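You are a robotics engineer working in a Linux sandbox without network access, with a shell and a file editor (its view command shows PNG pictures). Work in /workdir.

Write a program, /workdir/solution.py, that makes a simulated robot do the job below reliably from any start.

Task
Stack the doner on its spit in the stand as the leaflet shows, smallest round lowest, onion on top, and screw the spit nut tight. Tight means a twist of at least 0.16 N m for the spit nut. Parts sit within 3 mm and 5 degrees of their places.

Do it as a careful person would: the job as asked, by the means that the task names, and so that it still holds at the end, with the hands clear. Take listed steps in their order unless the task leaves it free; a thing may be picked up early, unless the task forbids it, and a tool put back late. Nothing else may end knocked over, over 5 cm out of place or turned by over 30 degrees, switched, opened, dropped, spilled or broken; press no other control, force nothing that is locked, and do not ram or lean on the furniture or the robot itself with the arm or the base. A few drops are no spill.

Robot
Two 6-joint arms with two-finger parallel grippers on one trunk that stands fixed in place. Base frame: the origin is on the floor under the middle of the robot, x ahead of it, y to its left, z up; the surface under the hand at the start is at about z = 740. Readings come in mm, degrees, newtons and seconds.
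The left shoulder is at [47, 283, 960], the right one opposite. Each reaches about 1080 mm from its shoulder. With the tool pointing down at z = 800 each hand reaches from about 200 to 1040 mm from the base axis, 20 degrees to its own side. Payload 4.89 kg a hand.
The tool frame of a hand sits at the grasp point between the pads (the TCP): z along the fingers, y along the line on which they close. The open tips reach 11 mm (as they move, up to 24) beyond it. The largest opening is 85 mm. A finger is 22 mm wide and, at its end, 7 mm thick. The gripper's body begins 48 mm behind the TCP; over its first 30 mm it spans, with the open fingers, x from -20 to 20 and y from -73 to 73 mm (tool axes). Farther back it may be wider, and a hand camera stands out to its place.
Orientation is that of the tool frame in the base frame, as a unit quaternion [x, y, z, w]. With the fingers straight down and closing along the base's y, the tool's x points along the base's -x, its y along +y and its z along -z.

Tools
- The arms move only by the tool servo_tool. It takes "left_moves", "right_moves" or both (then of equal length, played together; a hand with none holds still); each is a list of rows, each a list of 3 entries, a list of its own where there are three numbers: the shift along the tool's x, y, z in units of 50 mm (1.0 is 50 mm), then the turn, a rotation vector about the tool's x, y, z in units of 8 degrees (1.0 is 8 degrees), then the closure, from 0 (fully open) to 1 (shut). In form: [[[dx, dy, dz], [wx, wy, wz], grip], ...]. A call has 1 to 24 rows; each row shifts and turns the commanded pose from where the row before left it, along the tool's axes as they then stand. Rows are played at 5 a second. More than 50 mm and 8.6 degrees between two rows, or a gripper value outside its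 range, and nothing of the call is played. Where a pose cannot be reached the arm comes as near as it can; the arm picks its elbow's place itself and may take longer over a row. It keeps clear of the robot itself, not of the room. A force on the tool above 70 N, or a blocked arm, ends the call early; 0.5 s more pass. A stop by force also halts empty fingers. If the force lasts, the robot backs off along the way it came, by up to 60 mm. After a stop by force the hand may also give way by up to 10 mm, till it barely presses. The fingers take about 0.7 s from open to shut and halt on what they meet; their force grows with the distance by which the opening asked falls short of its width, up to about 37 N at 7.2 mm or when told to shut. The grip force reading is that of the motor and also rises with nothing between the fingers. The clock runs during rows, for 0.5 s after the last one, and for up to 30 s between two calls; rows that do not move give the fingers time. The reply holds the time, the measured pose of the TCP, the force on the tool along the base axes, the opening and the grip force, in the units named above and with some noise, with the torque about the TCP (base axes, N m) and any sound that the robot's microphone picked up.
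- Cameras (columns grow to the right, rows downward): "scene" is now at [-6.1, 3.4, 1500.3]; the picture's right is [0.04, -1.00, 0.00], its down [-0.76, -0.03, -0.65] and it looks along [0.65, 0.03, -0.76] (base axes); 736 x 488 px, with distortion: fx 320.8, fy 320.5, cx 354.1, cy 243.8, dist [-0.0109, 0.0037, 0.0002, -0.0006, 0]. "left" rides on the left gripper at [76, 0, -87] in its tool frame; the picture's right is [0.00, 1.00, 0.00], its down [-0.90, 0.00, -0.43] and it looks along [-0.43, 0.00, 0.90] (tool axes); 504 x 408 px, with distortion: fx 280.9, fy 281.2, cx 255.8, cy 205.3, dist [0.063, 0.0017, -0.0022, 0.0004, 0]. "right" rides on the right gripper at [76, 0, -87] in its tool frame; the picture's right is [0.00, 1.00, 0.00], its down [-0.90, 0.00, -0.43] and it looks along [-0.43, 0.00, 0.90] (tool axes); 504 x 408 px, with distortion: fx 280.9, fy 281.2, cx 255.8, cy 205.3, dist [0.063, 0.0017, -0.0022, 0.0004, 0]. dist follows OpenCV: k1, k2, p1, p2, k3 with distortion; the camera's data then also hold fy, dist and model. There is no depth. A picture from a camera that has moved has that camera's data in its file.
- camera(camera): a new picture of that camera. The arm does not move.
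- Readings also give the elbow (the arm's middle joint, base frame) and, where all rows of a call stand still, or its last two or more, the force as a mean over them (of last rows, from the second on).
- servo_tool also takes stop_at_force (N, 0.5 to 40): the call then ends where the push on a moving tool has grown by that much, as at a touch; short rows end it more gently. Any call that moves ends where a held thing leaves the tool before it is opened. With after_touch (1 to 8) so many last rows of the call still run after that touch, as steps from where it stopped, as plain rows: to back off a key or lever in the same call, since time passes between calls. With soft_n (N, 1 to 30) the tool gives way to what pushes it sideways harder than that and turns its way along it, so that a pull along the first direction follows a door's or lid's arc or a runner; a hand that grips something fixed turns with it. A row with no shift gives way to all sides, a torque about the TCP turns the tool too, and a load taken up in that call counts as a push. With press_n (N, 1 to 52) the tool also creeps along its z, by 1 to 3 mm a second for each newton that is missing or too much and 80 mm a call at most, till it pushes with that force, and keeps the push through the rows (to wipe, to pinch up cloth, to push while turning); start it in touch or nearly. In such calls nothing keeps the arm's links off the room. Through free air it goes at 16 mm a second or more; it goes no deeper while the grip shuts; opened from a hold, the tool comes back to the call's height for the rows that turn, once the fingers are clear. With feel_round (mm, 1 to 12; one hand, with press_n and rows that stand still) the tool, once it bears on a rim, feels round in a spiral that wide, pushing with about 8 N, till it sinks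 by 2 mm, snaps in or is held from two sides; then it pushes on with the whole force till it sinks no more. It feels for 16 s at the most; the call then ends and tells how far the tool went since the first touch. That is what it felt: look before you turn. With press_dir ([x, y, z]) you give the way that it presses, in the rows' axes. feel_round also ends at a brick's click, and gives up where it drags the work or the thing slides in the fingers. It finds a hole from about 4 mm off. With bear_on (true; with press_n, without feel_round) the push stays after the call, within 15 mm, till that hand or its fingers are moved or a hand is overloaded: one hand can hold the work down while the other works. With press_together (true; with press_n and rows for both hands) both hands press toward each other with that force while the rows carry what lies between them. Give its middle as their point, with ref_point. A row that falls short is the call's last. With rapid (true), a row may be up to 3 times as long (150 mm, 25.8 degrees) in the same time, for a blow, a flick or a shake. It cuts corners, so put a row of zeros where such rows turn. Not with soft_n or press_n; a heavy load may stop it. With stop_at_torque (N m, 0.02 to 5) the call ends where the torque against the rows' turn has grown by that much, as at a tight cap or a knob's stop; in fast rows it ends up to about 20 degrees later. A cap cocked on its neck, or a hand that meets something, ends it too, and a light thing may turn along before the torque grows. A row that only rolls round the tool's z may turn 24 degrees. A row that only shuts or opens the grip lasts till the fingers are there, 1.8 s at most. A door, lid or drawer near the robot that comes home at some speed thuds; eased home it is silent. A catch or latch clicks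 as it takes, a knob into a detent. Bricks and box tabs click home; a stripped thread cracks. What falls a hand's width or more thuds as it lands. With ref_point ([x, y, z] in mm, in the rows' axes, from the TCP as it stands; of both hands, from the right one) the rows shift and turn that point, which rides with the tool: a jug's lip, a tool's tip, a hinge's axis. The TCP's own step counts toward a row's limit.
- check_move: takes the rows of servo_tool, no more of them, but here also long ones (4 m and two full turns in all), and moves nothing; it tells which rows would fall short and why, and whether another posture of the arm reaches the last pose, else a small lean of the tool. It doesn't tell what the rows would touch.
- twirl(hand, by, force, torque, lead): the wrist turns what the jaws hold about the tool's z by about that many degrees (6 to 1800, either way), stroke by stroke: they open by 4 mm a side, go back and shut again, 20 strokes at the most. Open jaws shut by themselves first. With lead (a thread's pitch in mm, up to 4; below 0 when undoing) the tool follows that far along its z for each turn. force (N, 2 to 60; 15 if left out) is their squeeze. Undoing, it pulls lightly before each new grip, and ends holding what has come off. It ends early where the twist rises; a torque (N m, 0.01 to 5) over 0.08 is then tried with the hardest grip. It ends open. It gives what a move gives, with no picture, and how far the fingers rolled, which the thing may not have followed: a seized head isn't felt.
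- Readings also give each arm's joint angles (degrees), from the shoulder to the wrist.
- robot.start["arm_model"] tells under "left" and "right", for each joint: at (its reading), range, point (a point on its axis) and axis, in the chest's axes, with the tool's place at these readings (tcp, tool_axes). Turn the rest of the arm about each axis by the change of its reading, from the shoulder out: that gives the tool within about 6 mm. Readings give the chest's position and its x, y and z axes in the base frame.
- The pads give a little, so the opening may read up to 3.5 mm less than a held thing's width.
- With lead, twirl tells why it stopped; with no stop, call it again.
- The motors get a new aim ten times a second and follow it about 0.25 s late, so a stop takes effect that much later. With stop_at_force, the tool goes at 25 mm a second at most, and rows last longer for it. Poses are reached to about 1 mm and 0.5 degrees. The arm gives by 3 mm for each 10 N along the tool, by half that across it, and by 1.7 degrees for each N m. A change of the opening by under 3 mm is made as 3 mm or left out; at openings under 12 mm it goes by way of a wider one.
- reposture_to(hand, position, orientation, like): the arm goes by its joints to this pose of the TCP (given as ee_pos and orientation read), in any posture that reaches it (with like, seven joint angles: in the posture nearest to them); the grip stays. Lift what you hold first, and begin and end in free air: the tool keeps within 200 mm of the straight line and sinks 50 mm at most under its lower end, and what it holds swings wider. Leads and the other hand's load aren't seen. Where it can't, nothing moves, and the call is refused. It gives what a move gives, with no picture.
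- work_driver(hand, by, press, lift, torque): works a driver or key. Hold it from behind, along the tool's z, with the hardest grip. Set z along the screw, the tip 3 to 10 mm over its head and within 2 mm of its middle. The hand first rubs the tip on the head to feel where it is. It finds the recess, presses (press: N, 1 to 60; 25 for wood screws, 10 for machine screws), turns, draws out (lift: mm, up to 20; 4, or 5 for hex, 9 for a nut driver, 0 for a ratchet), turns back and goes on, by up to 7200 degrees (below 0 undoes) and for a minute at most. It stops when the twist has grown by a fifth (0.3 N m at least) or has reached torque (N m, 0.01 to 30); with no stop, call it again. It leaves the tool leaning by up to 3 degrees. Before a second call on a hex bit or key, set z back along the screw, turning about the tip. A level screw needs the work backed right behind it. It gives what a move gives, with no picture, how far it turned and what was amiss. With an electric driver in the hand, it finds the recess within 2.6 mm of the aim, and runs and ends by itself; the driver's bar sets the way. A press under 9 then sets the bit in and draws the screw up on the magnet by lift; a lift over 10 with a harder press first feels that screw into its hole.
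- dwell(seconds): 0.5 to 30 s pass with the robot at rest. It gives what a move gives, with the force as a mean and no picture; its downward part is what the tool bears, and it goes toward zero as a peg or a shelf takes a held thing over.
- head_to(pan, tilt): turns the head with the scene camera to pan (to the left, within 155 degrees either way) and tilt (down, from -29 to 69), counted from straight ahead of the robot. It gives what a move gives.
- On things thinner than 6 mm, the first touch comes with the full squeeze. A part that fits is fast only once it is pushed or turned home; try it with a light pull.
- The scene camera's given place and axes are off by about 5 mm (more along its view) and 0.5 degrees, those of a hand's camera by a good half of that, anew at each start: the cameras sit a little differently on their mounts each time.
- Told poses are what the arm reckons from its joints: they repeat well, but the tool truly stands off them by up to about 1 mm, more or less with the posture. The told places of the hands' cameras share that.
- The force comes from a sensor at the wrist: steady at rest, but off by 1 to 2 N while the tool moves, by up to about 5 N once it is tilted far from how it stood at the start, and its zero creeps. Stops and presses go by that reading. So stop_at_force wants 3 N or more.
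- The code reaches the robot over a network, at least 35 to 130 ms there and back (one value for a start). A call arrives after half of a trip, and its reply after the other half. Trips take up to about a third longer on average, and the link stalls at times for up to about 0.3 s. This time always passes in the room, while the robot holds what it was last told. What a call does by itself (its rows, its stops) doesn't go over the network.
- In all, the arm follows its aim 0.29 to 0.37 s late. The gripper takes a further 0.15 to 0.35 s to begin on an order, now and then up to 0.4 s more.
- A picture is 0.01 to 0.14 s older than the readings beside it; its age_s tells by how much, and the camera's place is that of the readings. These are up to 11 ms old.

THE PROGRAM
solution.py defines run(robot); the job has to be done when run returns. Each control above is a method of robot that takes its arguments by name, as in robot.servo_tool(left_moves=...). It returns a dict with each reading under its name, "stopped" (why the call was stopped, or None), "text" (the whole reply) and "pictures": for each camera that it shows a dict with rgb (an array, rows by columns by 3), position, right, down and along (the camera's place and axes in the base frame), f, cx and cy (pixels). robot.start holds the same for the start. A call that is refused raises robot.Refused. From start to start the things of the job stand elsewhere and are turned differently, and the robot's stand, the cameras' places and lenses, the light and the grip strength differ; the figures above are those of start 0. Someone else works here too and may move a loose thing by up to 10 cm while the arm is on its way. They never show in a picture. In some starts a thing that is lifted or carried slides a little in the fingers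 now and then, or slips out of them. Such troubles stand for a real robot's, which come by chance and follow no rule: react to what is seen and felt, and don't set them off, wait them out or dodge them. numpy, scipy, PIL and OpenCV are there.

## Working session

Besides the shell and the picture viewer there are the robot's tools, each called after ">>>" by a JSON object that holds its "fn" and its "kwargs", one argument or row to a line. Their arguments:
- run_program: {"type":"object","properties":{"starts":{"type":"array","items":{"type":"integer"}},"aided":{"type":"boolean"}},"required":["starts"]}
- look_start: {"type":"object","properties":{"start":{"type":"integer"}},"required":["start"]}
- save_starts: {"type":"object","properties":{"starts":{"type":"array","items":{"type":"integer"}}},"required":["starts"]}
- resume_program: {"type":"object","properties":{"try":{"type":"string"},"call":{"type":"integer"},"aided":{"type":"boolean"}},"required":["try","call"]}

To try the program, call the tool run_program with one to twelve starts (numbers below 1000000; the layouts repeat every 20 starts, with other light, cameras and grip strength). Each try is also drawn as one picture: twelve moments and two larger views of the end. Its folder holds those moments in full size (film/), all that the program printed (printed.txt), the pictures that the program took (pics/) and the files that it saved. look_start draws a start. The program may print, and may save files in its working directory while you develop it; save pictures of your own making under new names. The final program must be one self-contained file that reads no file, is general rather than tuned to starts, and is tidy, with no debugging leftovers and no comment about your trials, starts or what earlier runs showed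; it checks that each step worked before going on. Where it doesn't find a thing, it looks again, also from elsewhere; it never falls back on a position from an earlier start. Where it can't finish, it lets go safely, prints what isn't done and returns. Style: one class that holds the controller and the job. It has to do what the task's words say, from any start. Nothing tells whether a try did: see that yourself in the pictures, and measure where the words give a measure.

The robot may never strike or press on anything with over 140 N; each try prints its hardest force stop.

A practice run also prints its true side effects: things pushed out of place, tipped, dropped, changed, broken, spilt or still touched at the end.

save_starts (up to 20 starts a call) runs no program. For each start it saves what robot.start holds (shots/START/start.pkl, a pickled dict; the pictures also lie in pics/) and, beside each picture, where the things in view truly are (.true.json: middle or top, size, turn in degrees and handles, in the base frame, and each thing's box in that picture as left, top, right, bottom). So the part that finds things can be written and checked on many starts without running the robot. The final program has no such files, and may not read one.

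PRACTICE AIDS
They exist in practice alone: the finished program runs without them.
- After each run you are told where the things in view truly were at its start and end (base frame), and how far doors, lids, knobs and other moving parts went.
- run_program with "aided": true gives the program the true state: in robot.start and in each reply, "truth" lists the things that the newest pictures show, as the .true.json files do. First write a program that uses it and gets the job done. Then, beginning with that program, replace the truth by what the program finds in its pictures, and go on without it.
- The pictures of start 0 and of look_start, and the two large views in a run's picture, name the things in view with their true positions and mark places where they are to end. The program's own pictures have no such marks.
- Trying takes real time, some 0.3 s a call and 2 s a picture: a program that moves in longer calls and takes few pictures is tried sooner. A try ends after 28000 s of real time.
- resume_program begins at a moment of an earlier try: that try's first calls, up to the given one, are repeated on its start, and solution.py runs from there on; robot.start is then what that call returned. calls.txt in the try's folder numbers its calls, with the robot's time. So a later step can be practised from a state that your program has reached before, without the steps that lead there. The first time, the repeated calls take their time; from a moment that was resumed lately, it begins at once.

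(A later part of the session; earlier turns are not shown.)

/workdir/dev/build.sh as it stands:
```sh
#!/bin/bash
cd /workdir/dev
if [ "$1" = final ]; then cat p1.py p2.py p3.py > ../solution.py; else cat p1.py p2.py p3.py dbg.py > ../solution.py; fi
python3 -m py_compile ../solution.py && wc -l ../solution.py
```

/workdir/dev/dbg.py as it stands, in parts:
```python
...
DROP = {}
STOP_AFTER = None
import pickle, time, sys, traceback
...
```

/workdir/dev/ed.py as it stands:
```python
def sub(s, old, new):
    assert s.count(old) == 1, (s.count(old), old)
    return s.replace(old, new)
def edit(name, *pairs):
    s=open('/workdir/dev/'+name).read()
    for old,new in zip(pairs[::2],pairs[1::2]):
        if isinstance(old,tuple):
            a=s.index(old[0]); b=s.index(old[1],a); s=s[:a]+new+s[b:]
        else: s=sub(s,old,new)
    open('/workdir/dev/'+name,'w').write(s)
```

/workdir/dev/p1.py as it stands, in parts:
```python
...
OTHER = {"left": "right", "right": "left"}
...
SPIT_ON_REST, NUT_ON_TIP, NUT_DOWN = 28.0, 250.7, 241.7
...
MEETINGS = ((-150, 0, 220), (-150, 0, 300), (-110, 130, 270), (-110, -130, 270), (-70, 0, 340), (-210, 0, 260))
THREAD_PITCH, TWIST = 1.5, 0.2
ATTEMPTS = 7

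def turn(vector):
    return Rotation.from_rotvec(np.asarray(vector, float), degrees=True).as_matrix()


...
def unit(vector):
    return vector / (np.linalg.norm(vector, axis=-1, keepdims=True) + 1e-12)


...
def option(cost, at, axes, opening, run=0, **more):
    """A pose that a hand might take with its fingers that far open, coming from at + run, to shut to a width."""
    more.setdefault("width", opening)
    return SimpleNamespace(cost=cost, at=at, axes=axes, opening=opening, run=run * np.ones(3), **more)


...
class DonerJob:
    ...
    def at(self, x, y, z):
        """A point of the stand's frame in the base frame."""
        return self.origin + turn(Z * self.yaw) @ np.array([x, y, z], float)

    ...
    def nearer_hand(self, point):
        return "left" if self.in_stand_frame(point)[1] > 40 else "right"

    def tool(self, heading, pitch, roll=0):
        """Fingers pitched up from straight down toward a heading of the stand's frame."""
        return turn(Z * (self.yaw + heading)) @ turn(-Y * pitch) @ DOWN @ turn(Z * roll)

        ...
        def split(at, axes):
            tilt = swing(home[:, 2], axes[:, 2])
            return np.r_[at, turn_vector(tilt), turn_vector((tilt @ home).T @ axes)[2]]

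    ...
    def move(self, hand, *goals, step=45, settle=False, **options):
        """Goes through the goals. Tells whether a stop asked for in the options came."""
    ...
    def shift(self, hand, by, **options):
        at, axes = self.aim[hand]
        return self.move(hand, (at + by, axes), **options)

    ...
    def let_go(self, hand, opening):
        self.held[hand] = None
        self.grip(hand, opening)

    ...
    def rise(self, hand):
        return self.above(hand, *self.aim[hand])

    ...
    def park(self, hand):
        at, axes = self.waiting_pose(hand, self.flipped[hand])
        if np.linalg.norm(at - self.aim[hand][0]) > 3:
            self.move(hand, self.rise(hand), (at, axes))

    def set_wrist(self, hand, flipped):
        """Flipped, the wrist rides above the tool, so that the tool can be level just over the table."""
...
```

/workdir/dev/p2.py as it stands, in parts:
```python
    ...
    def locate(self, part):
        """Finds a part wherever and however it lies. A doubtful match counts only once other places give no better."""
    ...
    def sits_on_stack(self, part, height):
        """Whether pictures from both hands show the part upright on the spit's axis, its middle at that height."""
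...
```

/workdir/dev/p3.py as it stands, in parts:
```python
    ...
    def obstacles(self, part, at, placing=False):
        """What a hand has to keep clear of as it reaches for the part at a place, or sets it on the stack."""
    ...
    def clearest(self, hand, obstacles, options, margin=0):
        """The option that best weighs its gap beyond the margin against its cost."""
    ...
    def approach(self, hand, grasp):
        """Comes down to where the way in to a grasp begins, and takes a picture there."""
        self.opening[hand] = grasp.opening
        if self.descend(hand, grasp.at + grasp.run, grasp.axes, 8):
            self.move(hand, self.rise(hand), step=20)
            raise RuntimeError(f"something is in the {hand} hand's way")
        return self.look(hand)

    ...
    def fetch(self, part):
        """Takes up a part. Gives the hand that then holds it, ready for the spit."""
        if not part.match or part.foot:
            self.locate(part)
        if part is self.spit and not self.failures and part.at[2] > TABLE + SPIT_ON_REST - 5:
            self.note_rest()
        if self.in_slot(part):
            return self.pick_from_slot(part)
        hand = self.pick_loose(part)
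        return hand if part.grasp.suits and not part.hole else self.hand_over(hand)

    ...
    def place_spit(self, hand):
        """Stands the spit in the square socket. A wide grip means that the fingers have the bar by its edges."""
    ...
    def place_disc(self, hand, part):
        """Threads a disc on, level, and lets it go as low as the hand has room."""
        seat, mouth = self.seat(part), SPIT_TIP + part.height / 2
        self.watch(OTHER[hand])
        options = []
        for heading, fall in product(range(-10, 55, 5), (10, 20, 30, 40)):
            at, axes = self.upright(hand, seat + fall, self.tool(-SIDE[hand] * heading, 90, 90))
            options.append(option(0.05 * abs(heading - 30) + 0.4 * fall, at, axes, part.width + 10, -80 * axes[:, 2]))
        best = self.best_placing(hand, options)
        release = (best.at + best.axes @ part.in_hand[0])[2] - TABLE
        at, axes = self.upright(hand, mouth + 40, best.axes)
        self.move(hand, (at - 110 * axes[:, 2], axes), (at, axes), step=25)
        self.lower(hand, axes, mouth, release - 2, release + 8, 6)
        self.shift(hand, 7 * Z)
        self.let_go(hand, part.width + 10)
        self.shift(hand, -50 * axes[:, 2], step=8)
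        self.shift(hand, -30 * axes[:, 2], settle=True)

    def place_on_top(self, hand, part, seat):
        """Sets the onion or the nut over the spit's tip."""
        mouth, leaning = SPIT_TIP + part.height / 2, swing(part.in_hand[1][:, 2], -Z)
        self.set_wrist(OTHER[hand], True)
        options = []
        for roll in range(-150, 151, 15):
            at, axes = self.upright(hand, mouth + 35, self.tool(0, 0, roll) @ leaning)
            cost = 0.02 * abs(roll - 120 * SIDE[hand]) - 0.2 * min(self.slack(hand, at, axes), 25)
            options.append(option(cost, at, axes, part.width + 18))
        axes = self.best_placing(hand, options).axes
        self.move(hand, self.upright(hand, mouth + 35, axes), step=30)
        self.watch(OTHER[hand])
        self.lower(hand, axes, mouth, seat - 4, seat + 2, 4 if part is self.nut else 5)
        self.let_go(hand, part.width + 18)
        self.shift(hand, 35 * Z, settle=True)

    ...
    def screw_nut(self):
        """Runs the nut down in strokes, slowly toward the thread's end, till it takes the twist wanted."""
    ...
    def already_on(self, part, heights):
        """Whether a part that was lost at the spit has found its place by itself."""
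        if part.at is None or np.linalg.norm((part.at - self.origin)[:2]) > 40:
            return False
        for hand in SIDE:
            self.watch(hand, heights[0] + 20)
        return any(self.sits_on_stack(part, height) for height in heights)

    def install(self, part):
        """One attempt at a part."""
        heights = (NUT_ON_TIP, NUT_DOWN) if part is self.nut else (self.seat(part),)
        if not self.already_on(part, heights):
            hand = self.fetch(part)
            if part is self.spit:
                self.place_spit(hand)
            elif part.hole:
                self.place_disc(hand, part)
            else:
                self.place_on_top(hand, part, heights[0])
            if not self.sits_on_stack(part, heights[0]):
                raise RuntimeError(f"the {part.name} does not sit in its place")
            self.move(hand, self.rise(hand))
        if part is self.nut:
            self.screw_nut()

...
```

>>> {"fn": "run_program", "kwargs": {
  "starts": [110,111,112,113,114,115,116,117,118,119]
}}

```text
start 110: the program ran to its end; ended at 879 s after 449 calls; force stops 0; side effects: none; picture: runs/026_start110/film.png
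truly, at the start (base frame, mm): doner spit middle [495.0, -183.0, 768.0], turned 87.0 degrees; spit plate middle [655.0, 2.0, 795.0], turned -3.0 degrees; small lamb round middle [662.0, 126.0, 789.0], turned -3.0 degrees; small chicken round middle [627.0, -505.0, 795.0], turned -3.0 degrees; medium lamb round middle [634.0, -382.0, 801.0], turned -3.0 degrees; medium chicken round middle [666.0, 187.0, 807.0], turned -3.0 degrees; large lamb round middle [659.0, 64.0, 813.0], turned -3.0 degrees; large chicken round middle [631.0, -444.0, 819.0], turned -3.0 degrees; cored onion half middle [462.0, -593.0, 753.0], turned -139.0 degrees; spit nut middle [785.0, -526.0, 754.0], turned 105.0 degrees
truly, at the end (base frame, mm): spit plate middle [675.0, -184.0, 806.0], turned -101.0 degrees; small lamb round middle [677.0, -183.0, 819.0], turned -117.0 degrees; small chicken round middle [676.0, -184.0, 840.0], turned -32.0 degrees; medium lamb round middle [676.0, -183.0, 862.0], turned -33.0 degrees; medium chicken round middle [676.0, -183.0, 884.0], turned -82.0 degrees; large lamb round middle [674.0, -183.0, 906.0], turned -70.0 degrees; large chicken round middle [674.0, -184.0, 928.0], turned -14.0 degrees; cored onion half middle [675.0, -185.0, 952.0], turned -78.0 degrees; spit nut middle [675.0, -184.0, 982.0], turned -125.0 degrees
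the onion slipped out of the fingers
the right hand did not get hold of the nut
the nut took a twist of 0.21 N m
the doner is stacked and the nut is tight

start 111: the program ran to its end; ended at 764 s after 389 calls; force stops 0; side effects: none; picture: runs/026_start111/film.png
truly, at the start (base frame, mm): doner spit middle [455.0, 52.0, 768.0], turned 92.0 degrees; spit plate middle [598.0, 249.0, 795.0], turned 2.0 degrees; small lamb round middle [594.0, 373.0, 789.0], turned 2.0 degrees; small chicken round middle [615.0, -258.0, 795.0], turned 2.0 degrees; medium lamb round middle [611.0, -134.0, 801.0], turned 2.0 degrees; medium chicken round middle [592.0, 435.0, 807.0], turned 2.0 degrees; large lamb round middle [596.0, 311.0, 813.0], turned 2.0 degrees; large chicken round middle [613.0, -196.0, 819.0], turned 2.0 degrees; cored onion half middle [603.0, -42.0, 753.0], turned -22.0 degrees; spit nut middle [639.0, -314.0, 754.0], turned -29.0 degrees
truly, at the end (base frame, mm): spit plate middle [634.0, 67.0, 806.0], turned -104.0 degrees; small lamb round middle [635.0, 66.0, 819.0], turned -116.0 degrees; small chicken round middle [634.0, 66.0, 841.0], turned -42.0 degrees; medium lamb round middle [635.0, 66.0, 863.0], turned -42.0 degrees; medium chicken round middle [634.0, 67.0, 885.0], turned -81.0 degrees; large lamb round middle [633.0, 66.0, 907.0], turned -64.0 degrees; large chicken round middle [634.0, 66.0, 929.0], turned -6.0 degrees; cored onion half middle [635.0, 66.0, 953.0], turned 7.0 degrees; spit nut middle [634.0, 67.0, 982.0], turned 178.0 degrees
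the nut took a twist of 0.23 N m
the doner is stacked and the nut is tight

start 112: the program ran to its end; ended at 751 s after 391 calls; force stops 0; side effects: none; picture: runs/026_start112/film.png
truly, at the start (base frame, mm): doner spit middle [493.0, 51.0, 768.0], turned 92.0 degrees; spit plate middle [637.0, 249.0, 795.0], turned 2.0 degrees; small lamb round middle [633.0, 373.0, 789.0], turned 2.0 degrees; small chicken round middle [653.0, -259.0, 795.0], turned 2.0 degrees; medium lamb round middle [649.0, -135.0, 801.0], turned 2.0 degrees; medium chicken round middle [631.0, 435.0, 807.0], turned 2.0 degrees; large lamb round middle [635.0, 311.0, 813.0], turned 2.0 degrees; large chicken round middle [651.0, -197.0, 819.0], turned 2.0 degrees; cored onion half middle [577.0, -334.0, 753.0], turned 74.0 degrees; spit nut middle [462.0, -126.0, 754.0], turned -32.0 degrees; leaflet middle [999.0, -19.0, 873.0], turned -104.0 degrees
truly, at the end (base frame, mm): spit plate middle [672.0, 66.0, 806.0], turned -141.0 degrees; small lamb round middle [673.0, 65.0, 819.0], turned -131.0 degrees; small chicken round middle [673.0, 65.0, 841.0], turned -92.0 degrees; medium lamb round middle [674.0, 66.0, 863.0], turned -47.0 degrees; medium chicken round middle [673.0, 66.0, 885.0], turned -89.0 degrees; large lamb round middle [671.0, 66.0, 907.0], turned -67.0 degrees; large chicken round middle [671.0, 66.0, 929.0], turned -6.0 degrees; cored onion half middle [674.0, 66.0, 953.0], turned 164.0 degrees; spit nut middle [673.0, 66.0, 982.0], turned 150.0 degrees
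the nut took a twist of 0.20 N m
the doner is stacked and the nut is tight

start 113: the program ran to its end; ended at 785 s after 406 calls; force stops 0; side effects: none; picture: runs/026_start113/film.png
truly, at the start (base frame, mm): doner spit middle [464.0, -19.0, 768.0], turned 97.0 degrees; spit plate middle [590.0, 190.0, 795.0], turned 7.0 degrees; small lamb round middle [576.0, 313.0, 789.0], turned 7.0 degrees; small chicken round middle [651.0, -314.0, 795.0], turned 7.0 degrees; medium lamb round middle [636.0, -191.0, 801.0], turned 7.0 degrees; medium chicken round middle [568.0, 375.0, 807.0], turned 7.0 degrees; large lamb round middle [583.0, 252.0, 813.0], turned 7.0 degrees; large chicken round middle [643.0, -253.0, 819.0], turned 7.0 degrees; cored onion half middle [468.0, -217.0, 753.0], turned 57.0 degrees; spit nut middle [630.0, -390.0, 754.0], turned -76.0 degrees; leaflet middle [871.0, 87.0, 873.0], turned -90.0 degrees
truly, at the end (base frame, mm): spit plate middle [642.0, 10.0, 806.0], turned -114.0 degrees; small lamb round middle [641.0, 11.0, 819.0], turned -124.0 degrees; small chicken round middle [643.0, 10.0, 841.0], turned -84.0 degrees; medium lamb round middle [642.0, 12.0, 863.0], turned -49.0 degrees; medium chicken round middle [642.0, 10.0, 885.0], turned -94.0 degrees; large lamb round middle [641.0, 11.0, 907.0], turned -58.0 degrees; large chicken round middle [642.0, 11.0, 929.0], turned -1.0 degrees; cored onion half middle [643.0, 11.0, 953.0], turned -58.0 degrees; spit nut middle [642.0, 11.0, 982.0], turned 122.0 degrees
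the nut took a twist of 0.23 N m
the doner is stacked and the nut is tight

start 114: the program ran to its end; ended at 795 s after 429 calls; force stops 0; side effects: none; picture: runs/026_start114/film.png
truly, at the start (base frame, mm): doner spit middle [584.0, -205.0, 768.0], turned 85.0 degrees; spit plate middle [749.0, -24.0, 795.0], turned -5.0 degrees; small lamb round middle [758.0, 99.0, 789.0], turned -5.0 degrees; small chicken round middle [708.0, -531.0, 795.0], turned -5.0 degrees; medium lamb round middle [718.0, -407.0, 801.0], turned -5.0 degrees; medium chicken round middle [763.0, 161.0, 807.0], turned -5.0 degrees; large lamb round middle [753.0, 37.0, 813.0], turned -5.0 degrees; large chicken round middle [713.0, -469.0, 819.0], turned -5.0 degrees; cored onion half middle [731.0, -337.0, 753.0], turned 103.0 degrees; spit nut middle [870.0, -282.0, 754.0], turned 167.0 degrees
truly, at the end (base frame, mm): spit plate middle [763.0, -210.0, 806.0], turned -104.0 degrees; small lamb round middle [764.0, -209.0, 819.0], turned -115.0 degrees; small chicken round middle [764.0, -210.0, 841.0], turned -35.0 degrees; medium lamb round middle [765.0, -211.0, 863.0], turned -37.0 degrees; medium chicken round middle [764.0, -210.0, 885.0], turned -83.0 degrees; large lamb round middle [763.0, -210.0, 907.0], turned -70.0 degrees; large chicken round middle [765.0, -210.0, 929.0], turned -13.0 degrees; cored onion half middle [763.0, -210.0, 953.0], turned 68.0 degrees; spit nut middle [764.0, -210.0, 982.0], turned -100.0 degrees
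the nut took a twist of 0.20 N m
the doner is stacked and the nut is tight

start 115: the program ran to its end; ended at 734 s after 390 calls; force stops 0; side effects: none; picture: runs/026_start115/film.png
truly, at the start (base frame, mm): doner spit middle [594.0, -44.0, 768.0], turned 85.0 degrees; spit plate middle [760.0, 134.0, 795.0], turned -5.0 degrees; small lamb round middle [772.0, 258.0, 789.0], turned -5.0 degrees; small chicken round middle [714.0, -372.0, 795.0], turned -5.0 degrees; medium lamb round middle [726.0, -248.0, 801.0], turned -5.0 degrees; medium chicken round middle [777.0, 320.0, 807.0], turned -5.0 degrees; large lamb round middle [766.0, 196.0, 813.0], turned -5.0 degrees; large chicken round middle [720.0, -310.0, 819.0], turned -5.0 degrees; cored onion half middle [554.0, -412.0, 753.0], turned -104.0 degrees; spit nut middle [728.0, -190.0, 754.0], turned 50.0 degrees
truly, at the end (base frame, mm): spit plate middle [773.0, -51.0, 806.0], turned -126.0 degrees; small lamb round middle [773.0, -50.0, 819.0], turned -129.0 degrees; small chicken round middle [774.0, -51.0, 841.0], turned -46.0 degrees; medium lamb round middle [775.0, -52.0, 863.0], turned -48.0 degrees; medium chicken round middle [775.0, -52.0, 885.0], turned -95.0 degrees; large lamb round middle [772.0, -51.0, 907.0], turned -69.0 degrees; large chicken round middle [773.0, -52.0, 929.0], turned -13.0 degrees; cored onion half middle [774.0, -52.0, 953.0], turned 157.0 degrees; spit nut middle [774.0, -52.0, 982.0], turned 83.0 degrees
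the nut took a twist of 0.23 N m
the doner is stacked and the nut is tight

start 116: the program ran to its end; ended at 647 s after 304 calls; force stops 0; side effects: none; picture: runs/026_start116/film.png
truly, at the start (base frame, mm): doner spit middle [463.0, -63.0, 768.0], turned 88.0 degrees; spit plate middle [620.0, 124.0, 795.0], turned -2.0 degrees; small lamb round middle [626.0, 247.0, 789.0], turned -2.0 degrees; small chicken round middle [599.0, -384.0, 795.0], turned -2.0 degrees; medium lamb round middle [604.0, -260.0, 801.0], turned -2.0 degrees; medium chicken round middle [628.0, 309.0, 807.0], turned -2.0 degrees; large lamb round middle [623.0, 186.0, 813.0], turned -2.0 degrees; large chicken round middle [602.0, -322.0, 819.0], turned -2.0 degrees; cored onion half middle [431.0, -298.0, 753.0], turned 36.0 degrees; spit nut middle [613.0, -172.0, 754.0], turned 138.0 degrees; leaflet middle [952.0, -144.0, 873.0], turned -85.0 degrees
truly, at the end (base frame, mm): doner spit middle [642.0, -61.0, 865.0], turned -2.0 degrees; spit plate middle [642.0, -61.0, 813.0], turned -93.0 degrees; small lamb round middle [626.0, 247.0, 789.0], turned -2.0 degrees; small chicken round middle [599.0, -384.0, 795.0], turned -2.0 degrees; medium lamb round middle [604.0, -260.0, 801.0], turned -2.0 degrees; medium chicken round middle [628.0, 309.0, 807.0], turned -2.0 degrees; large lamb round middle [623.0, 186.0, 813.0], turned -2.0 degrees; large chicken round middle [602.0, -322.0, 819.0], turned -2.0 degrees; cored onion half middle [431.0, -298.0, 753.0], turned 36.0 degrees; spit nut middle [613.0, -172.0, 754.0], turned 138.0 degrees
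the plate does not sit in its place
no hand can get at the plate
no hand can get at the plate
the right hand did not get hold of the plate
no hand can get at the plate
no hand can get at the plate
the right hand did not get hold of the plate
stopping: no success in 7 attempts
not done: plate, small lamb round, small chicken round, medium lamb round, medium chicken round, large lamb round, large chicken round, onion, nut

start 117: the program ran to its end; ended at 784 s after 393 calls; force stops 0; side effects: none; picture: runs/026_start117/film.png
truly, at the start (base frame, mm): doner spit middle [641.0, -67.0, 768.0], turned 95.0 degrees; spit plate middle [773.0, 138.0, 795.0], turned 5.0 degrees; small lamb round middle [762.0, 262.0, 789.0], turned 5.0 degrees; small chicken round middle [818.0, -368.0, 795.0], turned 5.0 degrees; medium lamb round middle [807.0, -244.0, 801.0], turned 5.0 degrees; medium chicken round middle [757.0, 324.0, 807.0], turned 5.0 degrees; large lamb round middle [768.0, 200.0, 813.0], turned 5.0 degrees; large chicken round middle [813.0, -306.0, 819.0], turned 5.0 degrees; cored onion half middle [731.0, -157.0, 753.0], turned -135.0 degrees; spit nut middle [623.0, -369.0, 754.0], turned 155.0 degrees
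truly, at the end (base frame, mm): spit plate middle [819.0, -42.0, 806.0], turned -91.0 degrees; small lamb round middle [819.0, -42.0, 819.0], turned -103.0 degrees; small chicken round middle [819.0, -42.0, 841.0], turned -62.0 degrees; medium lamb round middle [819.0, -43.0, 863.0], turned -25.0 degrees; medium chicken round middle [818.0, -42.0, 885.0], turned -70.0 degrees; large lamb round middle [818.0, -42.0, 907.0], turned -60.0 degrees; large chicken round middle [818.0, -42.0, 929.0], turned -2.0 degrees; cored onion half middle [819.0, -42.0, 953.0], turned -104.0 degrees; spit nut middle [820.0, -42.0, 982.0], turned -34.0 degrees
the nut took a twist of 0.26 N m
the doner is stacked and the nut is tight

start 118: the program ran to its end; ended at 763 s after 386 calls; force stops 0; side effects: none; picture: runs/026_start118/film.png
truly, at the start (base frame, mm): doner spit middle [516.0, 19.0, 768.0], turned 93.0 degrees; spit plate middle [656.0, 219.0, 795.0], turned 3.0 degrees; small lamb round middle [650.0, 343.0, 789.0], turned 3.0 degrees; small chicken round middle [682.0, -288.0, 795.0], turned 3.0 degrees; medium lamb round middle [675.0, -164.0, 801.0], turned 3.0 degrees; medium chicken round middle [646.0, 405.0, 807.0], turned 3.0 degrees; large lamb round middle [653.0, 281.0, 813.0], turned 3.0 degrees; large chicken round middle [679.0, -226.0, 819.0], turned 3.0 degrees; cored onion half middle [576.0, -404.0, 753.0], turned 99.0 degrees; spit nut middle [657.0, -82.0, 754.0], turned 107.0 degrees; leaflet middle [931.0, -11.0, 873.0], turned -82.0 degrees
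truly, at the end (base frame, mm): spit plate middle [694.0, 37.0, 806.0], turned -113.0 degrees; small lamb round middle [695.0, 37.0, 819.0], turned -122.0 degrees; small chicken round middle [696.0, 36.0, 841.0], turned -46.0 degrees; medium lamb round middle [695.0, 35.0, 863.0], turned -33.0 degrees; medium chicken round middle [696.0, 38.0, 885.0], turned -67.0 degrees; large lamb round middle [694.0, 37.0, 907.0], turned -64.0 degrees; large chicken round middle [694.0, 37.0, 929.0], turned -5.0 degrees; cored onion half middle [695.0, 36.0, 953.0], turned -143.0 degrees; spit nut middle [695.0, 37.0, 982.0], turned 108.0 degrees
the nut took a twist of 0.21 N m
the doner is stacked and the nut is tight

start 119: the program ran to its end; ended at 766 s after 438 calls; force stops 0; side effects: none; picture: runs/026_start119/film.png
truly, at the start (base frame, mm): doner spit middle [478.0, 27.0, 768.0], turned 89.0 degrees; spit plate middle [633.0, 216.0, 795.0], turned -1.0 degrees; small lamb round middle [636.0, 340.0, 789.0], turned -1.0 degrees; small chicken round middle [620.0, -292.0, 795.0], turned -1.0 degrees; medium lamb round middle [623.0, -168.0, 801.0], turned -1.0 degrees; medium chicken round middle [638.0, 402.0, 807.0], turned -1.0 degrees; large lamb round middle [634.0, 278.0, 813.0], turned -1.0 degrees; large chicken round middle [622.0, -230.0, 819.0], turned -1.0 degrees; cored onion half middle [472.0, -163.0, 753.0], turned 46.0 degrees; spit nut middle [560.0, 16.0, 754.0], turned -85.0 degrees
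truly, at the end (base frame, mm): spit plate middle [658.0, 32.0, 806.0], turned -101.0 degrees; small lamb round middle [659.0, 33.0, 819.0], turned -107.0 degrees; small chicken round middle [658.0, 32.0, 841.0], turned -33.0 degrees; medium lamb round middle [658.0, 32.0, 863.0], turned -33.0 degrees; medium chicken round middle [657.0, 32.0, 885.0], turned -92.0 degrees; large lamb round middle [657.0, 32.0, 907.0], turned -69.0 degrees; large chicken round middle [658.0, 32.0, 929.0], turned -10.0 degrees; cored onion half middle [659.0, 32.0, 953.0], turned -80.0 degrees; spit nut middle [658.0, 32.0, 982.0], turned 56.0 degrees
the nut took a twist of 0.21 N m
the doner is stacked and the nut is tight
```

```bash
cd /workdir; sed -n 78,112p runs/026_start116/calls.txt | tr '\n' ';'; ls runs/026_start116/pics | grep png | sed -n 28,48p | tr '\n' ' '
```

```text
78 138.2 s servo_tool;79 142.0 s reposture_to;80 144.9 s servo_tool;81 147.6 s servo_tool;82 156.8 s servo_tool;83 156.9 s camera;84 157.8 s servo_tool;85 160.4 s servo_tool;86 161.7 s servo_tool;87 162.6 s servo_tool;88 164.0 s servo_tool;89 166.3 s servo_tool;90 170.4 s servo_tool;91 171.4 s servo_tool;92 171.5 s camera;93 171.6 s camera;94 172.8 s servo_tool;95 180.1 s servo_tool;96 181.0 s servo_tool;97 182.2 s servo_tool;98 184.3 s servo_tool;99 185.4 s servo_tool;100 185.5 s camera;101 185.6 s camera;102 188.3 s servo_tool;103 192.2 s servo_tool;104 194.7 s servo_tool;105 198.0 s servo_tool;106 201.3 s servo_tool;107 201.3 s camera;108 201.4 s camera;109 204.4 s servo_tool;110 207.5 s servo_tool;111 207.5 s camera;112 211.3 s reposture_to;071_right.png 084_left.png 085_right.png 091_left.png 092_right.png 101_left.png 111_left.png 112_right.png 120_left.png 121_right.png 128_left.png 129_right.png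 133_scene.png 136_right.png 139_right.png 141_right.png 143_right.png 145_right.png 154_left.png 155_right.png 158_scene.png 
```

```bash
cd /workdir; python3 -c "
import cv2,numpy as np
ims=[cv2.imread('runs/026_start116/pics/'+n+'.png') for n in ('120_left','121_right','128_left','129_right','139_right','141_right')]
ims=[ims[0],ims[1]]+[cv2.resize(i[102:306,126:378],None,fx=2,fy=2,interpolation=cv2.INTER_CUBIC) for i in ims[2:]]
cv2.imwrite('v/a.png',np.vstack([np.hstack(ims[:3]),np.hstack(ims[3:])]))"
```

```text
(no output)
```

View /workdir/v/a.png

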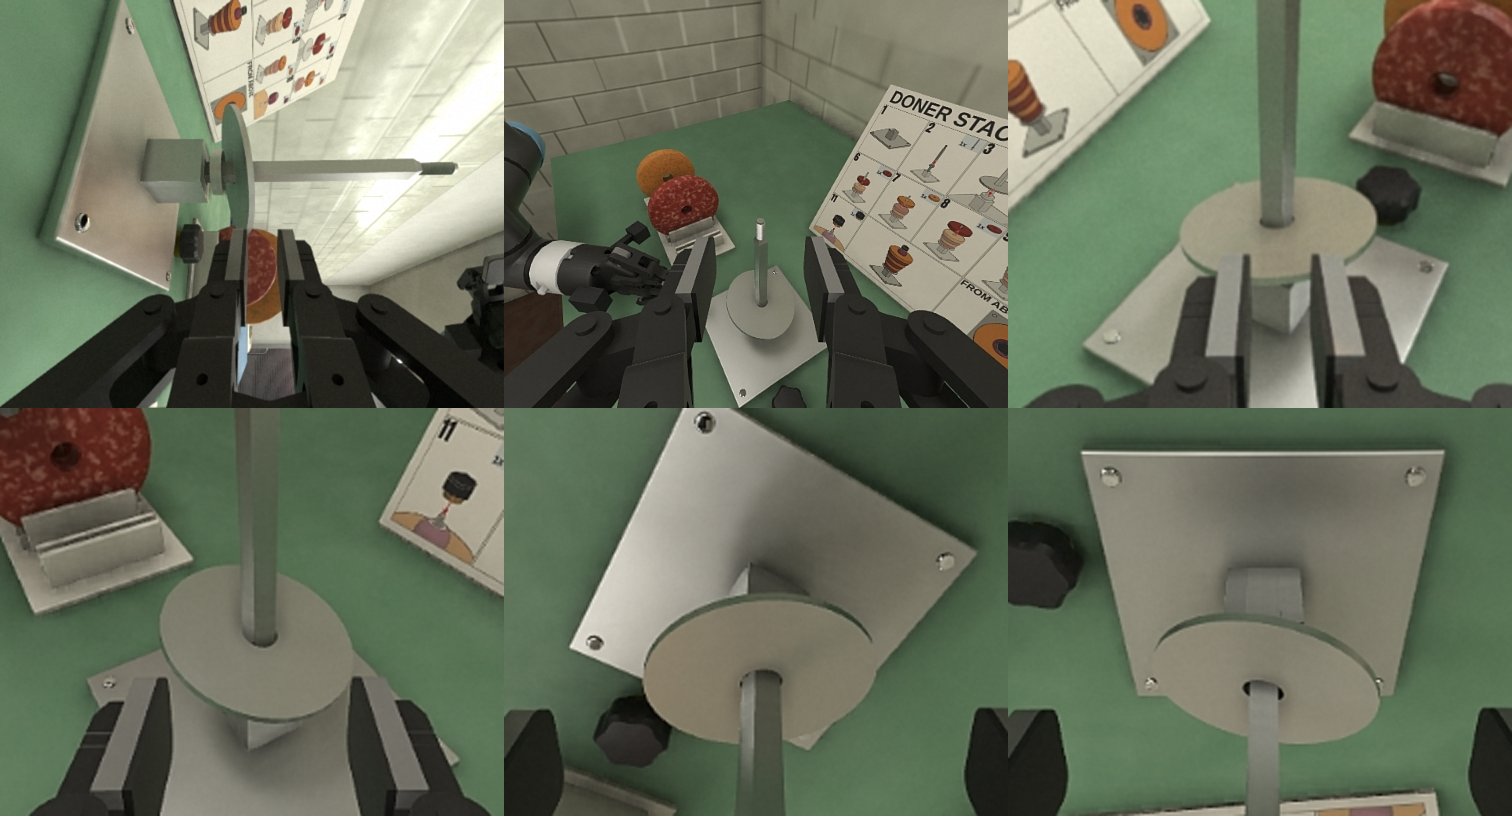

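```bash
cd /workdir; grep -ah "heard" runs/02[14]_*/printed.txt | grep -ao "heard: [a-z, ]*" | cut -c1-12 | sort | uniq -c; python3 - <<'E'
import re,glob
seat=dict(zip(['plate','small lamb','small chicken','medium lamb','medium chicken','large lamb','large chicken'],[806,819,841,863,885,907,929]))
for f in sorted(glob.glob('/workdir/runs/02[14]_*/printed.txt')):
    L=open(f,errors='ignore').read().splitlines(); out=[]
    for i,l in enumerate(L):
        m=re.search(r'fit sits_on_stack (plate|\w+ \w+)( round)? ',l)
        if m and m[1] in seat:
            z=[re.search(r'shift \[\S+ \S+ (\S+)\]',x) for x in L[i-4:i]]; z=[float(k[1]) for k in z if k]
            out.append(f"{m[1]} {[round(a-seat[m[1]]) for a in z]}")
    print(f.split('/')[-2],*out)
E
cat dev/dry.py | head -70
```

```text
      2 heard: thud
      2 heard: thud 
021_start27 plate [18] small lamb [13] small chicken [13] medium lamb [12] medium chicken [13] large lamb [12] large chicken [13]
021_start28 plate [16] small lamb [12] small chicken [13] medium lamb [12] medium chicken [13] large lamb [12] large chicken [12]
021_start31 plate [17] small lamb [12] small chicken [11] medium lamb [11] medium chicken [12] large lamb [13] large chicken [12]
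021_start37 plate [18] small lamb [11] small chicken [12] medium lamb [12] medium chicken [12] large lamb [12] large chicken [12]
024_start20 plate [17] small lamb [12] small chicken [12] medium lamb [12] medium chicken [13] large lamb [13] large chicken [12]
024_start22 plate [18] small lamb [12] small chicken [12] medium lamb [13] medium chicken [13] large lamb [13] large chicken [12]
024_start24 plate [18] small lamb [11] small chicken [11] medium lamb [13] medium chicken [12] large lamb [12] large chicken [13]
024_start29 plate [18] small lamb [12] small chicken [12] medium lamb [12] medium chicken [13] large lamb [12] large chicken [12]
024_start34 plate [17] small lamb [14] small chicken [13] medium lamb [13] medium chicken [14] large lamb [14] large chicken [12]
024_start38 plate [18] small lamb [13] small chicken [12] medium lamb [12] medium chicken [13] large lamb [13] large chicken [13]
from off import *
import collections, traceback, io, contextlib
NAMES={'spit':'doner spit','nut':'spit nut'}
class Dry(DonerJob):
    def setup(self,s):
        self.T,self.o,self.y=truth(s); self.log=collections.defaultdict(lambda:[999,999]); self.cur=None
        self.w=dict.fromkeys(SIDE,0); self.notes=[]; self.rows=0; self.lying={}
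    def pose(self,h): return self.aim[h] if hasattr(self,'aim') else DonerJob.pose(self,h)
    def true(self,p):
        n=[k for k in self.T if k==NAMES.get(p.name,p.name) or (p.name in k and p.name in('plate','onion'))][0]
        return np.array(self.T[n]['centre'],float)
    def play(self,hand,rows,**o):
        who=[sys._getframe(i).f_code.co_name for i in range(1,6)]; who=[w for w in who if w not in('move','shift','rest','grip','travel','let_go','park','approach')][0]
        ln=[sys._getframe(i).f_lineno for i in range(1,6) if sys._getframe(i).f_code.co_name==who][0] if who=='hand_over' else ''
        at,axes=self.aim[hand]; p=self.cur or self.spit
        obs=self.obstacles(p,self.at(300,0,0))[:-2]
        other=hand_boxes(*self.aim[OTHER[hand]],max(self.opening[OTHER[hand]],self.w[OTHER[hand]]))
        oarm=arm_at(OTHER[hand],self.flipped[OTHER[hand]],*self.aim[OTHER[hand]])[1]
        width=max(self.opening[hand],self.w[hand])
        for shift,spin in rows:
            self.rows+=1
            at,axes=at+axes@shift,axes@turn(spin)
            sl,arm=arm_at(hand,self.flipped[hand],at,axes); pts=hand_points(round(width))
            B=np.r_[np.c_[pts[:,:3]@axes.T+at,pts[:,3]],arm]
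            gap=min((distance(B[:,:3],ob)-B[:,3]).min() for ob in obs+other)
            gap=min(gap,(np.linalg.norm(B[:,None,:3]-oarm[:,:3],axis=2)-B[:,None,3]-50).min())
            h=self.held[hand]
            if h and who not in('lower','place_disc','place_spit','place_on_top','pick_from_slot','pick_loose','take'):
                P=(np.concatenate(h.solids)@h.in_hand[1].T+h.in_hand[0])@axes.T+at
                gap=min(gap,min(distance(P,ob).min() for ob in obs))
            k=(p.name,who+str(ln),hand); self.log[k]=[min(self.log[k][0],sl),min(self.log[k][1],gap)]
        self.aim[hand]=(at,axes); self.now=dict(self.now); self.now[hand+'_width']=width; self.now[hand+'_finger_force']=10*(width>self.opening[hand]); self.now['stopped']=None; return False
    def set_wrist(self,hand,flipped):
        if self.flipped[hand]!=flipped:
            self.park(hand); self.flipped[hand]=flipped; self.aim[hand]=self.waiting_pose(hand,flipped)
    def look(self,c): return SimpleNamespace(at=np.zeros(3),hidden=0)
    def cover(self,*a): return 0
    def find_stand(self): self.origin,self.yaw=self.o,self.y
    def stand_in(self,v): return SimpleNamespace(at=self.o,axes=turn(Z*self.y))
    def solve_mount(self,h,v): return np.r_[self.o[:2],self.y]
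    def patches(self,v,p): return [self.where(p)[0]]
    def spit_in(self,v): return []
    def where(self,p):
        if p.name in self.lying: return self.lying[p.name]
        return self.true(p),(turn(Z*self.y)@turn(X*90) if p is self.spit else np.eye(3))
    def pose_in(self,views,p,at):
        self.notes.append(f'v{len(views)}'); return placed(p,*self.where(p),match=.9)
    def fit(self,*a): return .9
    def sweep(self,*a): return .9
    def find_rounds(self,v):
        for p in [self.plate]+self.rounds: p.at,p.axes,p.match=self.true(p),turn(Z*self.y)@turn(X*90),1
    def find_plate(self,v): pass
    def take(self,hand,part,grasp):
        self.w[hand]=min(grasp.width,self.opening[hand]); self.notes.append(f"{hand[0].upper()} g{getattr(grasp,'gap',0):.0f} t{lean(-grasp.axes[:,2]):.0f}"); super().take(hand,part,grasp)
    def plan_meeting(self,g):
        a,b=super().plan_meeting(g); B=self.hand_balls(b,0)[0]; self.notes.append(str(self.in_stand_frame(a.at+a.axes@self.held[g].in_hand[0]).round())+' hh%.0f'%min((distance(B[:,:3],o)-B[:,3]).min() for o in hand_boxes(a.at,a.axes,self.now[g+'_width']))); return a,b
    def let_go(self,hand,opening): self.w[hand]=0; super().let_go(hand,opening)
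    def measure_grasp(self,h):
        part,(at,axes)=self.held[h],self.pose(h); part.at,part.axes=at+axes@part.in_hand[0],axes@part.in_hand[1]
    def lower(self,hand,axes,mouth,goal,enough,force,*a):
        self.notes.append(f"h{np.degrees(np.arctan2(axes[1,2],axes[0,2]))-self.yaw:.0f} t{lean(-axes[:,2]):.0f} +{goal-self.seat(self.held[hand]):.0f}")
        super().lower(hand,axes,mouth,goal,enough,force)
        p=self.held[hand]; up=(self.aim[hand][1]@p.in_hand[1])[2,2]
        if up<.99 and not p.hole: self.notes.append(f'UPSIDE {up:.2f}')
    def sits_on_stack(self,p,h): p.at,p.axes,p.match=self.at(0,0,h),np.eye(3),1; return True
    def twist(self,hand): self.tw=getattr(self,'tw',0)+.15; return self.tw
    def wound(self,hand): return 0
    def wind(self,hand,a): self.w[hand]=42*(a<0)
    def spin(self,*a,**k): return True
    def install(self,p): self.cur=p; self.notes.append('|'+p.name[:1]); return super().install(p)
```

```bash
cd /workdir/dev; for i in 1 2 3; do cp p$i.py p$i.bak26; done; cp ../solution.py solution_026.py; python3 - <<'E'
from ed import *
edit('p1.py',"THREAD_PITCH, TWIST = 1.5, 0.2\n","THREAD_PITCH, TWIST = 1.5, 0.22\n")
edit('p3.py',
'''        """Threads a disc on, level, and lets it go as low as the hand has room."""
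''','''        """Threads a disc on, level, and lets it go as low as the hand has room. The fingers dip to bring the plate
        down to the collar, as it may wedge if it falls."""
''',
"""        self.shift(hand, 7 * Z)
        self.let_go(hand, part.width + 10)
""","""        if part is self.plate:
            self.move(hand, (self.aim[hand][0] - 7 * Z, turn(6 * np.cross(Z, axes[:, 2])) @ axes), stop_at_force=8)
        else:
            self.shift(hand, 7 * Z)
        self.let_go(hand, part.width + 10)
""",
"""    def place_on_top(self, hand, part, seat):
""",'''    def press_down(self, part):
        """Pushes a disc that hangs askew on the spit down by its high side, with shut fingers."""
        high, options = unit(part.axes[:, 2] * (-1, -1, 0) * np.sign(part.axes[2, 2])), []
        hand = self.nearer_hand(part.at + 200 * high)
        self.park(OTHER[hand])
        self.set_wrist(hand, False)
        for aside, tilt, roll in product(range(-45, 46, 15), (15, 25, 35), range(0, 360, 45)):
            out = turn(Z * aside) @ high
            axes = turn(tilt * np.cross(Z, out)) @ self.tool(0, 0, roll)
            tips = self.at(0, 0, self.seat(part) + part.height / 2 + 3) + (part.radius - 16) * out
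            options.append(option(0.1 * abs(aside), tips - 24 * axes[:, 2], axes, 0, (part.at[2] + 50 - tips[2]) * Z))
        best = self.clearest(hand, self.obstacles(part, part.at), options)
        if best.gap < 0:
            raise RuntimeError(f"the {hand} hand cannot get at the {part.name}")
        self.approach(hand, best)
        self.move(hand, (best.at, best.axes), stop_at_force=6)
        self.move(hand, self.rise(hand), step=20)

    def place_on_top(self, hand, part, seat):
''',
"""        if not part.match or part.foot:
            self.locate(part)
        if part is self.spit and not""","""        if part is self.spit and not""",
("    def install(self, part):","        if part is self.nut:\n            self.screw_nut()"),
'''    def put_on(self, part, height):
        """Brings a part to its place from wherever it is. Tells whether it then sits there."""
        if not part.match or part.foot:
            self.locate(part)
        if np.linalg.norm((part.at - self.origin)[:2]) < part.hole:
            self.press_down(part)
            return self.already_on(part, (height,))
        hand = self.fetch(part)
        if part is self.spit:
            self.place_spit(hand)
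        elif part.hole:
            self.place_disc(hand, part)
        else:
            self.place_on_top(hand, part, height)
        if not self.sits_on_stack(part, height):
            return False
        self.move(hand, self.rise(hand))
        return True

    def install(self, part):
        """One attempt at a part."""
        heights = (NUT_ON_TIP, NUT_DOWN) if part is self.nut else (self.seat(part),)
        if not self.already_on(part, heights) and not self.put_on(part, heights[0]):
            raise RuntimeError(f"the {part.name} does not sit in its place")
''',
"Whether a part that was lost at the spit has found its place by itself.","Whether a part that was last at the spit is in its place now.")
edit('dbg.py',"STOP_AFTER = None","STOP_AFTER = 2")
E
./build.sh; awk 'length>120' p1.py p2.py p3.py
```

```text
1625 ../solution.py
```

>>> {"fn": "run_program", "kwargs": {
  "starts": [116,114,109,117],
  "aided": true
}}

```text
start 116: the program ran to its end; ended at 194 s after 104 calls; force stops 0; side effects: none; picture: runs/027_start116/film.png
truly, at the start (base frame, mm): doner spit middle [463.0, -63.0, 768.0], turned 88.0 degrees; spit plate middle [620.0, 124.0, 795.0], turned -2.0 degrees; small lamb round middle [626.0, 247.0, 789.0], turned -2.0 degrees; small chicken round middle [599.0, -384.0, 795.0], turned -2.0 degrees; medium lamb round middle [604.0, -260.0, 801.0], turned -2.0 degrees; medium chicken round middle [628.0, 309.0, 807.0], turned -2.0 degrees; large lamb round middle [623.0, 186.0, 813.0], turned -2.0 degrees; large chicken round middle [602.0, -322.0, 819.0], turned -2.0 degrees; cored onion half middle [431.0, -298.0, 753.0], turned 36.0 degrees; spit nut middle [613.0, -172.0, 754.0], turned 138.0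 degrees; leaflet middle [952.0, -144.0, 873.0], turned -85.0 degrees
truly, at the end (base frame, mm): doner spit middle [642.0, -61.0, 865.0], turned -2.0 degrees; spit plate middle [641.0, -61.0, 806.0], turned -99.0 degrees; small lamb round middle [626.0, 247.0, 789.0], turned -2.0 degrees; small chicken round middle [599.0, -384.0, 795.0], turned -2.0 degrees; medium lamb round middle [604.0, -260.0, 801.0], turned -2.0 degrees; medium chicken round middle [628.0, 309.0, 807.0], turned -2.0 degrees; large lamb round middle [623.0, 186.0, 813.0], turned -2.0 degrees; large chicken round middle [602.0, -322.0, 819.0], turned -2.0 degrees; cored onion half middle [431.0, -298.0, 753.0], turned 36.0 degrees; spit nut middle [613.0, -172.0, 754.0], turned 138.0 degrees
                                                                                                                                                                                                                                                                                                                                                                                                                                                                                                                                                                                                                                                                                                                                                                                                                                                                                                                                                                                                                                                                                                                                                                                                                                                                                                                                                                                                                                                                                                                                                                                                                                                                                 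                                                                                                                                                                                                                                                                                                                                                                                                                                                                                                                                                                                                                                                                                                                                                                                                                                                                                                                 |

start 114: the program ran to its end; ended at 197 s after 104 calls; force stops 0; side effects: none; picture: runs/027_start114/film.png
truly, at the start (base frame, mm): doner spit middle [584.0, -205.0, 768.0], turned 85.0 degrees; spit plate middle [749.0, -24.0, 795.0], turned -5.0 degrees; small lamb round middle [758.0, 99.0, 789.0], turned -5.0 degrees; small chicken round middle [708.0, -531.0, 795.0], turned -5.0 degrees; medium lamb round middle [718.0, -407.0, 801.0], turned -5.0 degrees; medium chicken round middle [763.0, 161.0, 807.0], turned -5.0 degrees; large lamb round middle [753.0, 37.0, 813.0], turned -5.0 degrees; large chicken round middle [713.0, -469.0, 819.0], turned -5.0 degrees; cored onion half middle [731.0, -337.0, 753.0], turned 103.0 degrees; spit nut middle [870.0, -282.0, 754.0], turned 167.0 degrees
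truly, at the end (base frame, mm): doner spit middle [764.0, -210.0, 865.0], turned -5.0 degrees; spit plate middle [763.0, -210.0, 806.0], turned -104.0 degrees; small lamb round middle [758.0, 99.0, 789.0], turned -5.0 degrees; small chicken round middle [708.0, -531.0, 795.0], turned -5.0 degrees; medium lamb round middle [718.0, -407.0, 801.0], turned -5.0 degrees; medium chicken round middle [763.0, 161.0, 807.0], turned -5.0 degrees; large lamb round middle [753.0, 37.0, 813.0], turned -5.0 degrees; large chicken round middle [713.0, -469.0, 819.0], turned -5.0 degrees; cored onion half middle [731.0, -337.0, 753.0], turned 103.0 degrees; spit nut middle [870.0, -282.0, 754.0], turned 167.0 degrees
                                                                                                                                                                                                                                                                                                                                                                                                                                                                                                                                                                                                                                                                                                                                                                                                                                                                                                                                                                                                                                                                                                                                                                                                                                                                                                                                                                                                                                                                                                                                                                                                                                                                                                                                                     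                                                                                                                                                                                                                                                                                                                                                                                                                                                                                                                                                                                                                                                                                                                                                                                                                                             |

start 109: the program ran to its end; ended at 199 s after 104 calls; force stops 0; side effects: none; picture: runs/027_start109/film.png
truly, at the start (base frame, mm): doner spit middle [575.0, 63.0, 768.0], turned 95.0 degrees; spit plate middle [709.0, 267.0, 795.0], turned 5.0 degrees; small lamb round middle [699.0, 391.0, 789.0], turned 5.0 degrees; small chicken round middle [750.0, -239.0, 795.0], turned 5.0 degrees; medium lamb round middle [740.0, -115.0, 801.0], turned 5.0 degrees; medium chicken round middle [694.0, 453.0, 807.0], turned 5.0 degrees; large lamb round middle [704.0, 329.0, 813.0], turned 5.0 degrees; large chicken round middle [745.0, -177.0, 819.0], turned 5.0 degrees; cored onion half middle [678.0, -38.0, 753.0], turned 21.0 degrees; spit nut middle [647.0, -280.0, 754.0], turned 159.0 degrees
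truly, at the end (base frame, mm): doner spit middle [754.0, 87.0, 865.0], turned 5.0 degrees; spit plate middle [753.0, 87.0, 806.0], turned -94.0 degrees; small lamb round middle [699.0, 391.0, 789.0], turned 5.0 degrees; small chicken round middle [750.0, -239.0, 795.0], turned 5.0 degrees; medium lamb round middle [740.0, -115.0, 801.0], turned 5.0 degrees; medium chicken round middle [694.0, 453.0, 807.0], turned 5.0 degrees; large lamb round middle [704.0, 329.0, 813.0], turned 5.0 degrees; large chicken round middle [745.0, -177.0, 819.0], turned 5.0 degrees; cored onion half middle [678.0, -38.0, 753.0], turned 21.0 degrees; spit nut middle [647.0, -280.0, 754.0], turned 159.0 degrees
                                                                                                                                                                                                                                                                                                                                                                                                                                                                                                                                                                                                                                                                                                                                                                                                                                                                                                                                                                                                                                                                                                                                                                                                                                                                                                                                                                                                                                                                                                                                                                                                                                                                                                                                                                 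                                                                                                                                                                                                                                                                                                                                                                                                                                                                                                                                                                                                                                                                                                                                                                                                                                 |

start 117: the program ran to its end; ended at 206 s after 104 calls; force stops 0; side effects: none; picture: runs/027_start117/film.png
truly, at the start (base frame, mm): doner spit middle [641.0, -67.0, 768.0], turned 95.0 degrees; spit plate middle [773.0, 138.0, 795.0], turned 5.0 degrees; small lamb round middle [762.0, 262.0, 789.0], turned 5.0 degrees; small chicken round middle [818.0, -368.0, 795.0], turned 5.0 degrees; medium lamb round middle [807.0, -244.0, 801.0], turned 5.0 degrees; medium chicken round middle [757.0, 324.0, 807.0], turned 5.0 degrees; large lamb round middle [768.0, 200.0, 813.0], turned 5.0 degrees; large chicken round middle [813.0, -306.0, 819.0], turned 5.0 degrees; cored onion half middle [731.0, -157.0, 753.0], turned -135.0 degrees; spit nut middle [623.0, -369.0, 754.0], turned 155.0 degrees
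truly, at the end (base frame, mm): doner spit middle [819.0, -42.0, 865.0], turned 5.0 degrees; spit plate middle [818.0, -42.0, 806.0], turned -94.0 degrees; small lamb round middle [762.0, 262.0, 789.0], turned 5.0 degrees; small chicken round middle [818.0, -368.0, 795.0], turned 5.0 degrees; medium lamb round middle [807.0, -244.0, 801.0], turned 5.0 degrees; medium chicken round middle [757.0, 324.0, 807.0], turned 5.0 degrees; large lamb round middle [768.0, 200.0, 813.0], turned 5.0 degrees; large chicken round middle [813.0, -306.0, 819.0], turned 5.0 degrees; cored onion half middle [731.0, -157.0, 753.0], turned -135.0 degrees; spit nut middle [623.0, -369.0, 754.0], turned 155.0 degrees
                                                                                                                                                                                                                                                                                                                                                                                                                                                                                                                                                                                                                                                                                                                                                                                                                                                                                                                                                                                                                                                                                                                                                                                                                                                                                                                                                                                                                                                                                                                                                                                                                                                                                                                                                            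                                                                                                                                                                                                                                                                                                                                                                                                                                                                                                                                                                                                                                                                                                                                                                                                                                      |
```

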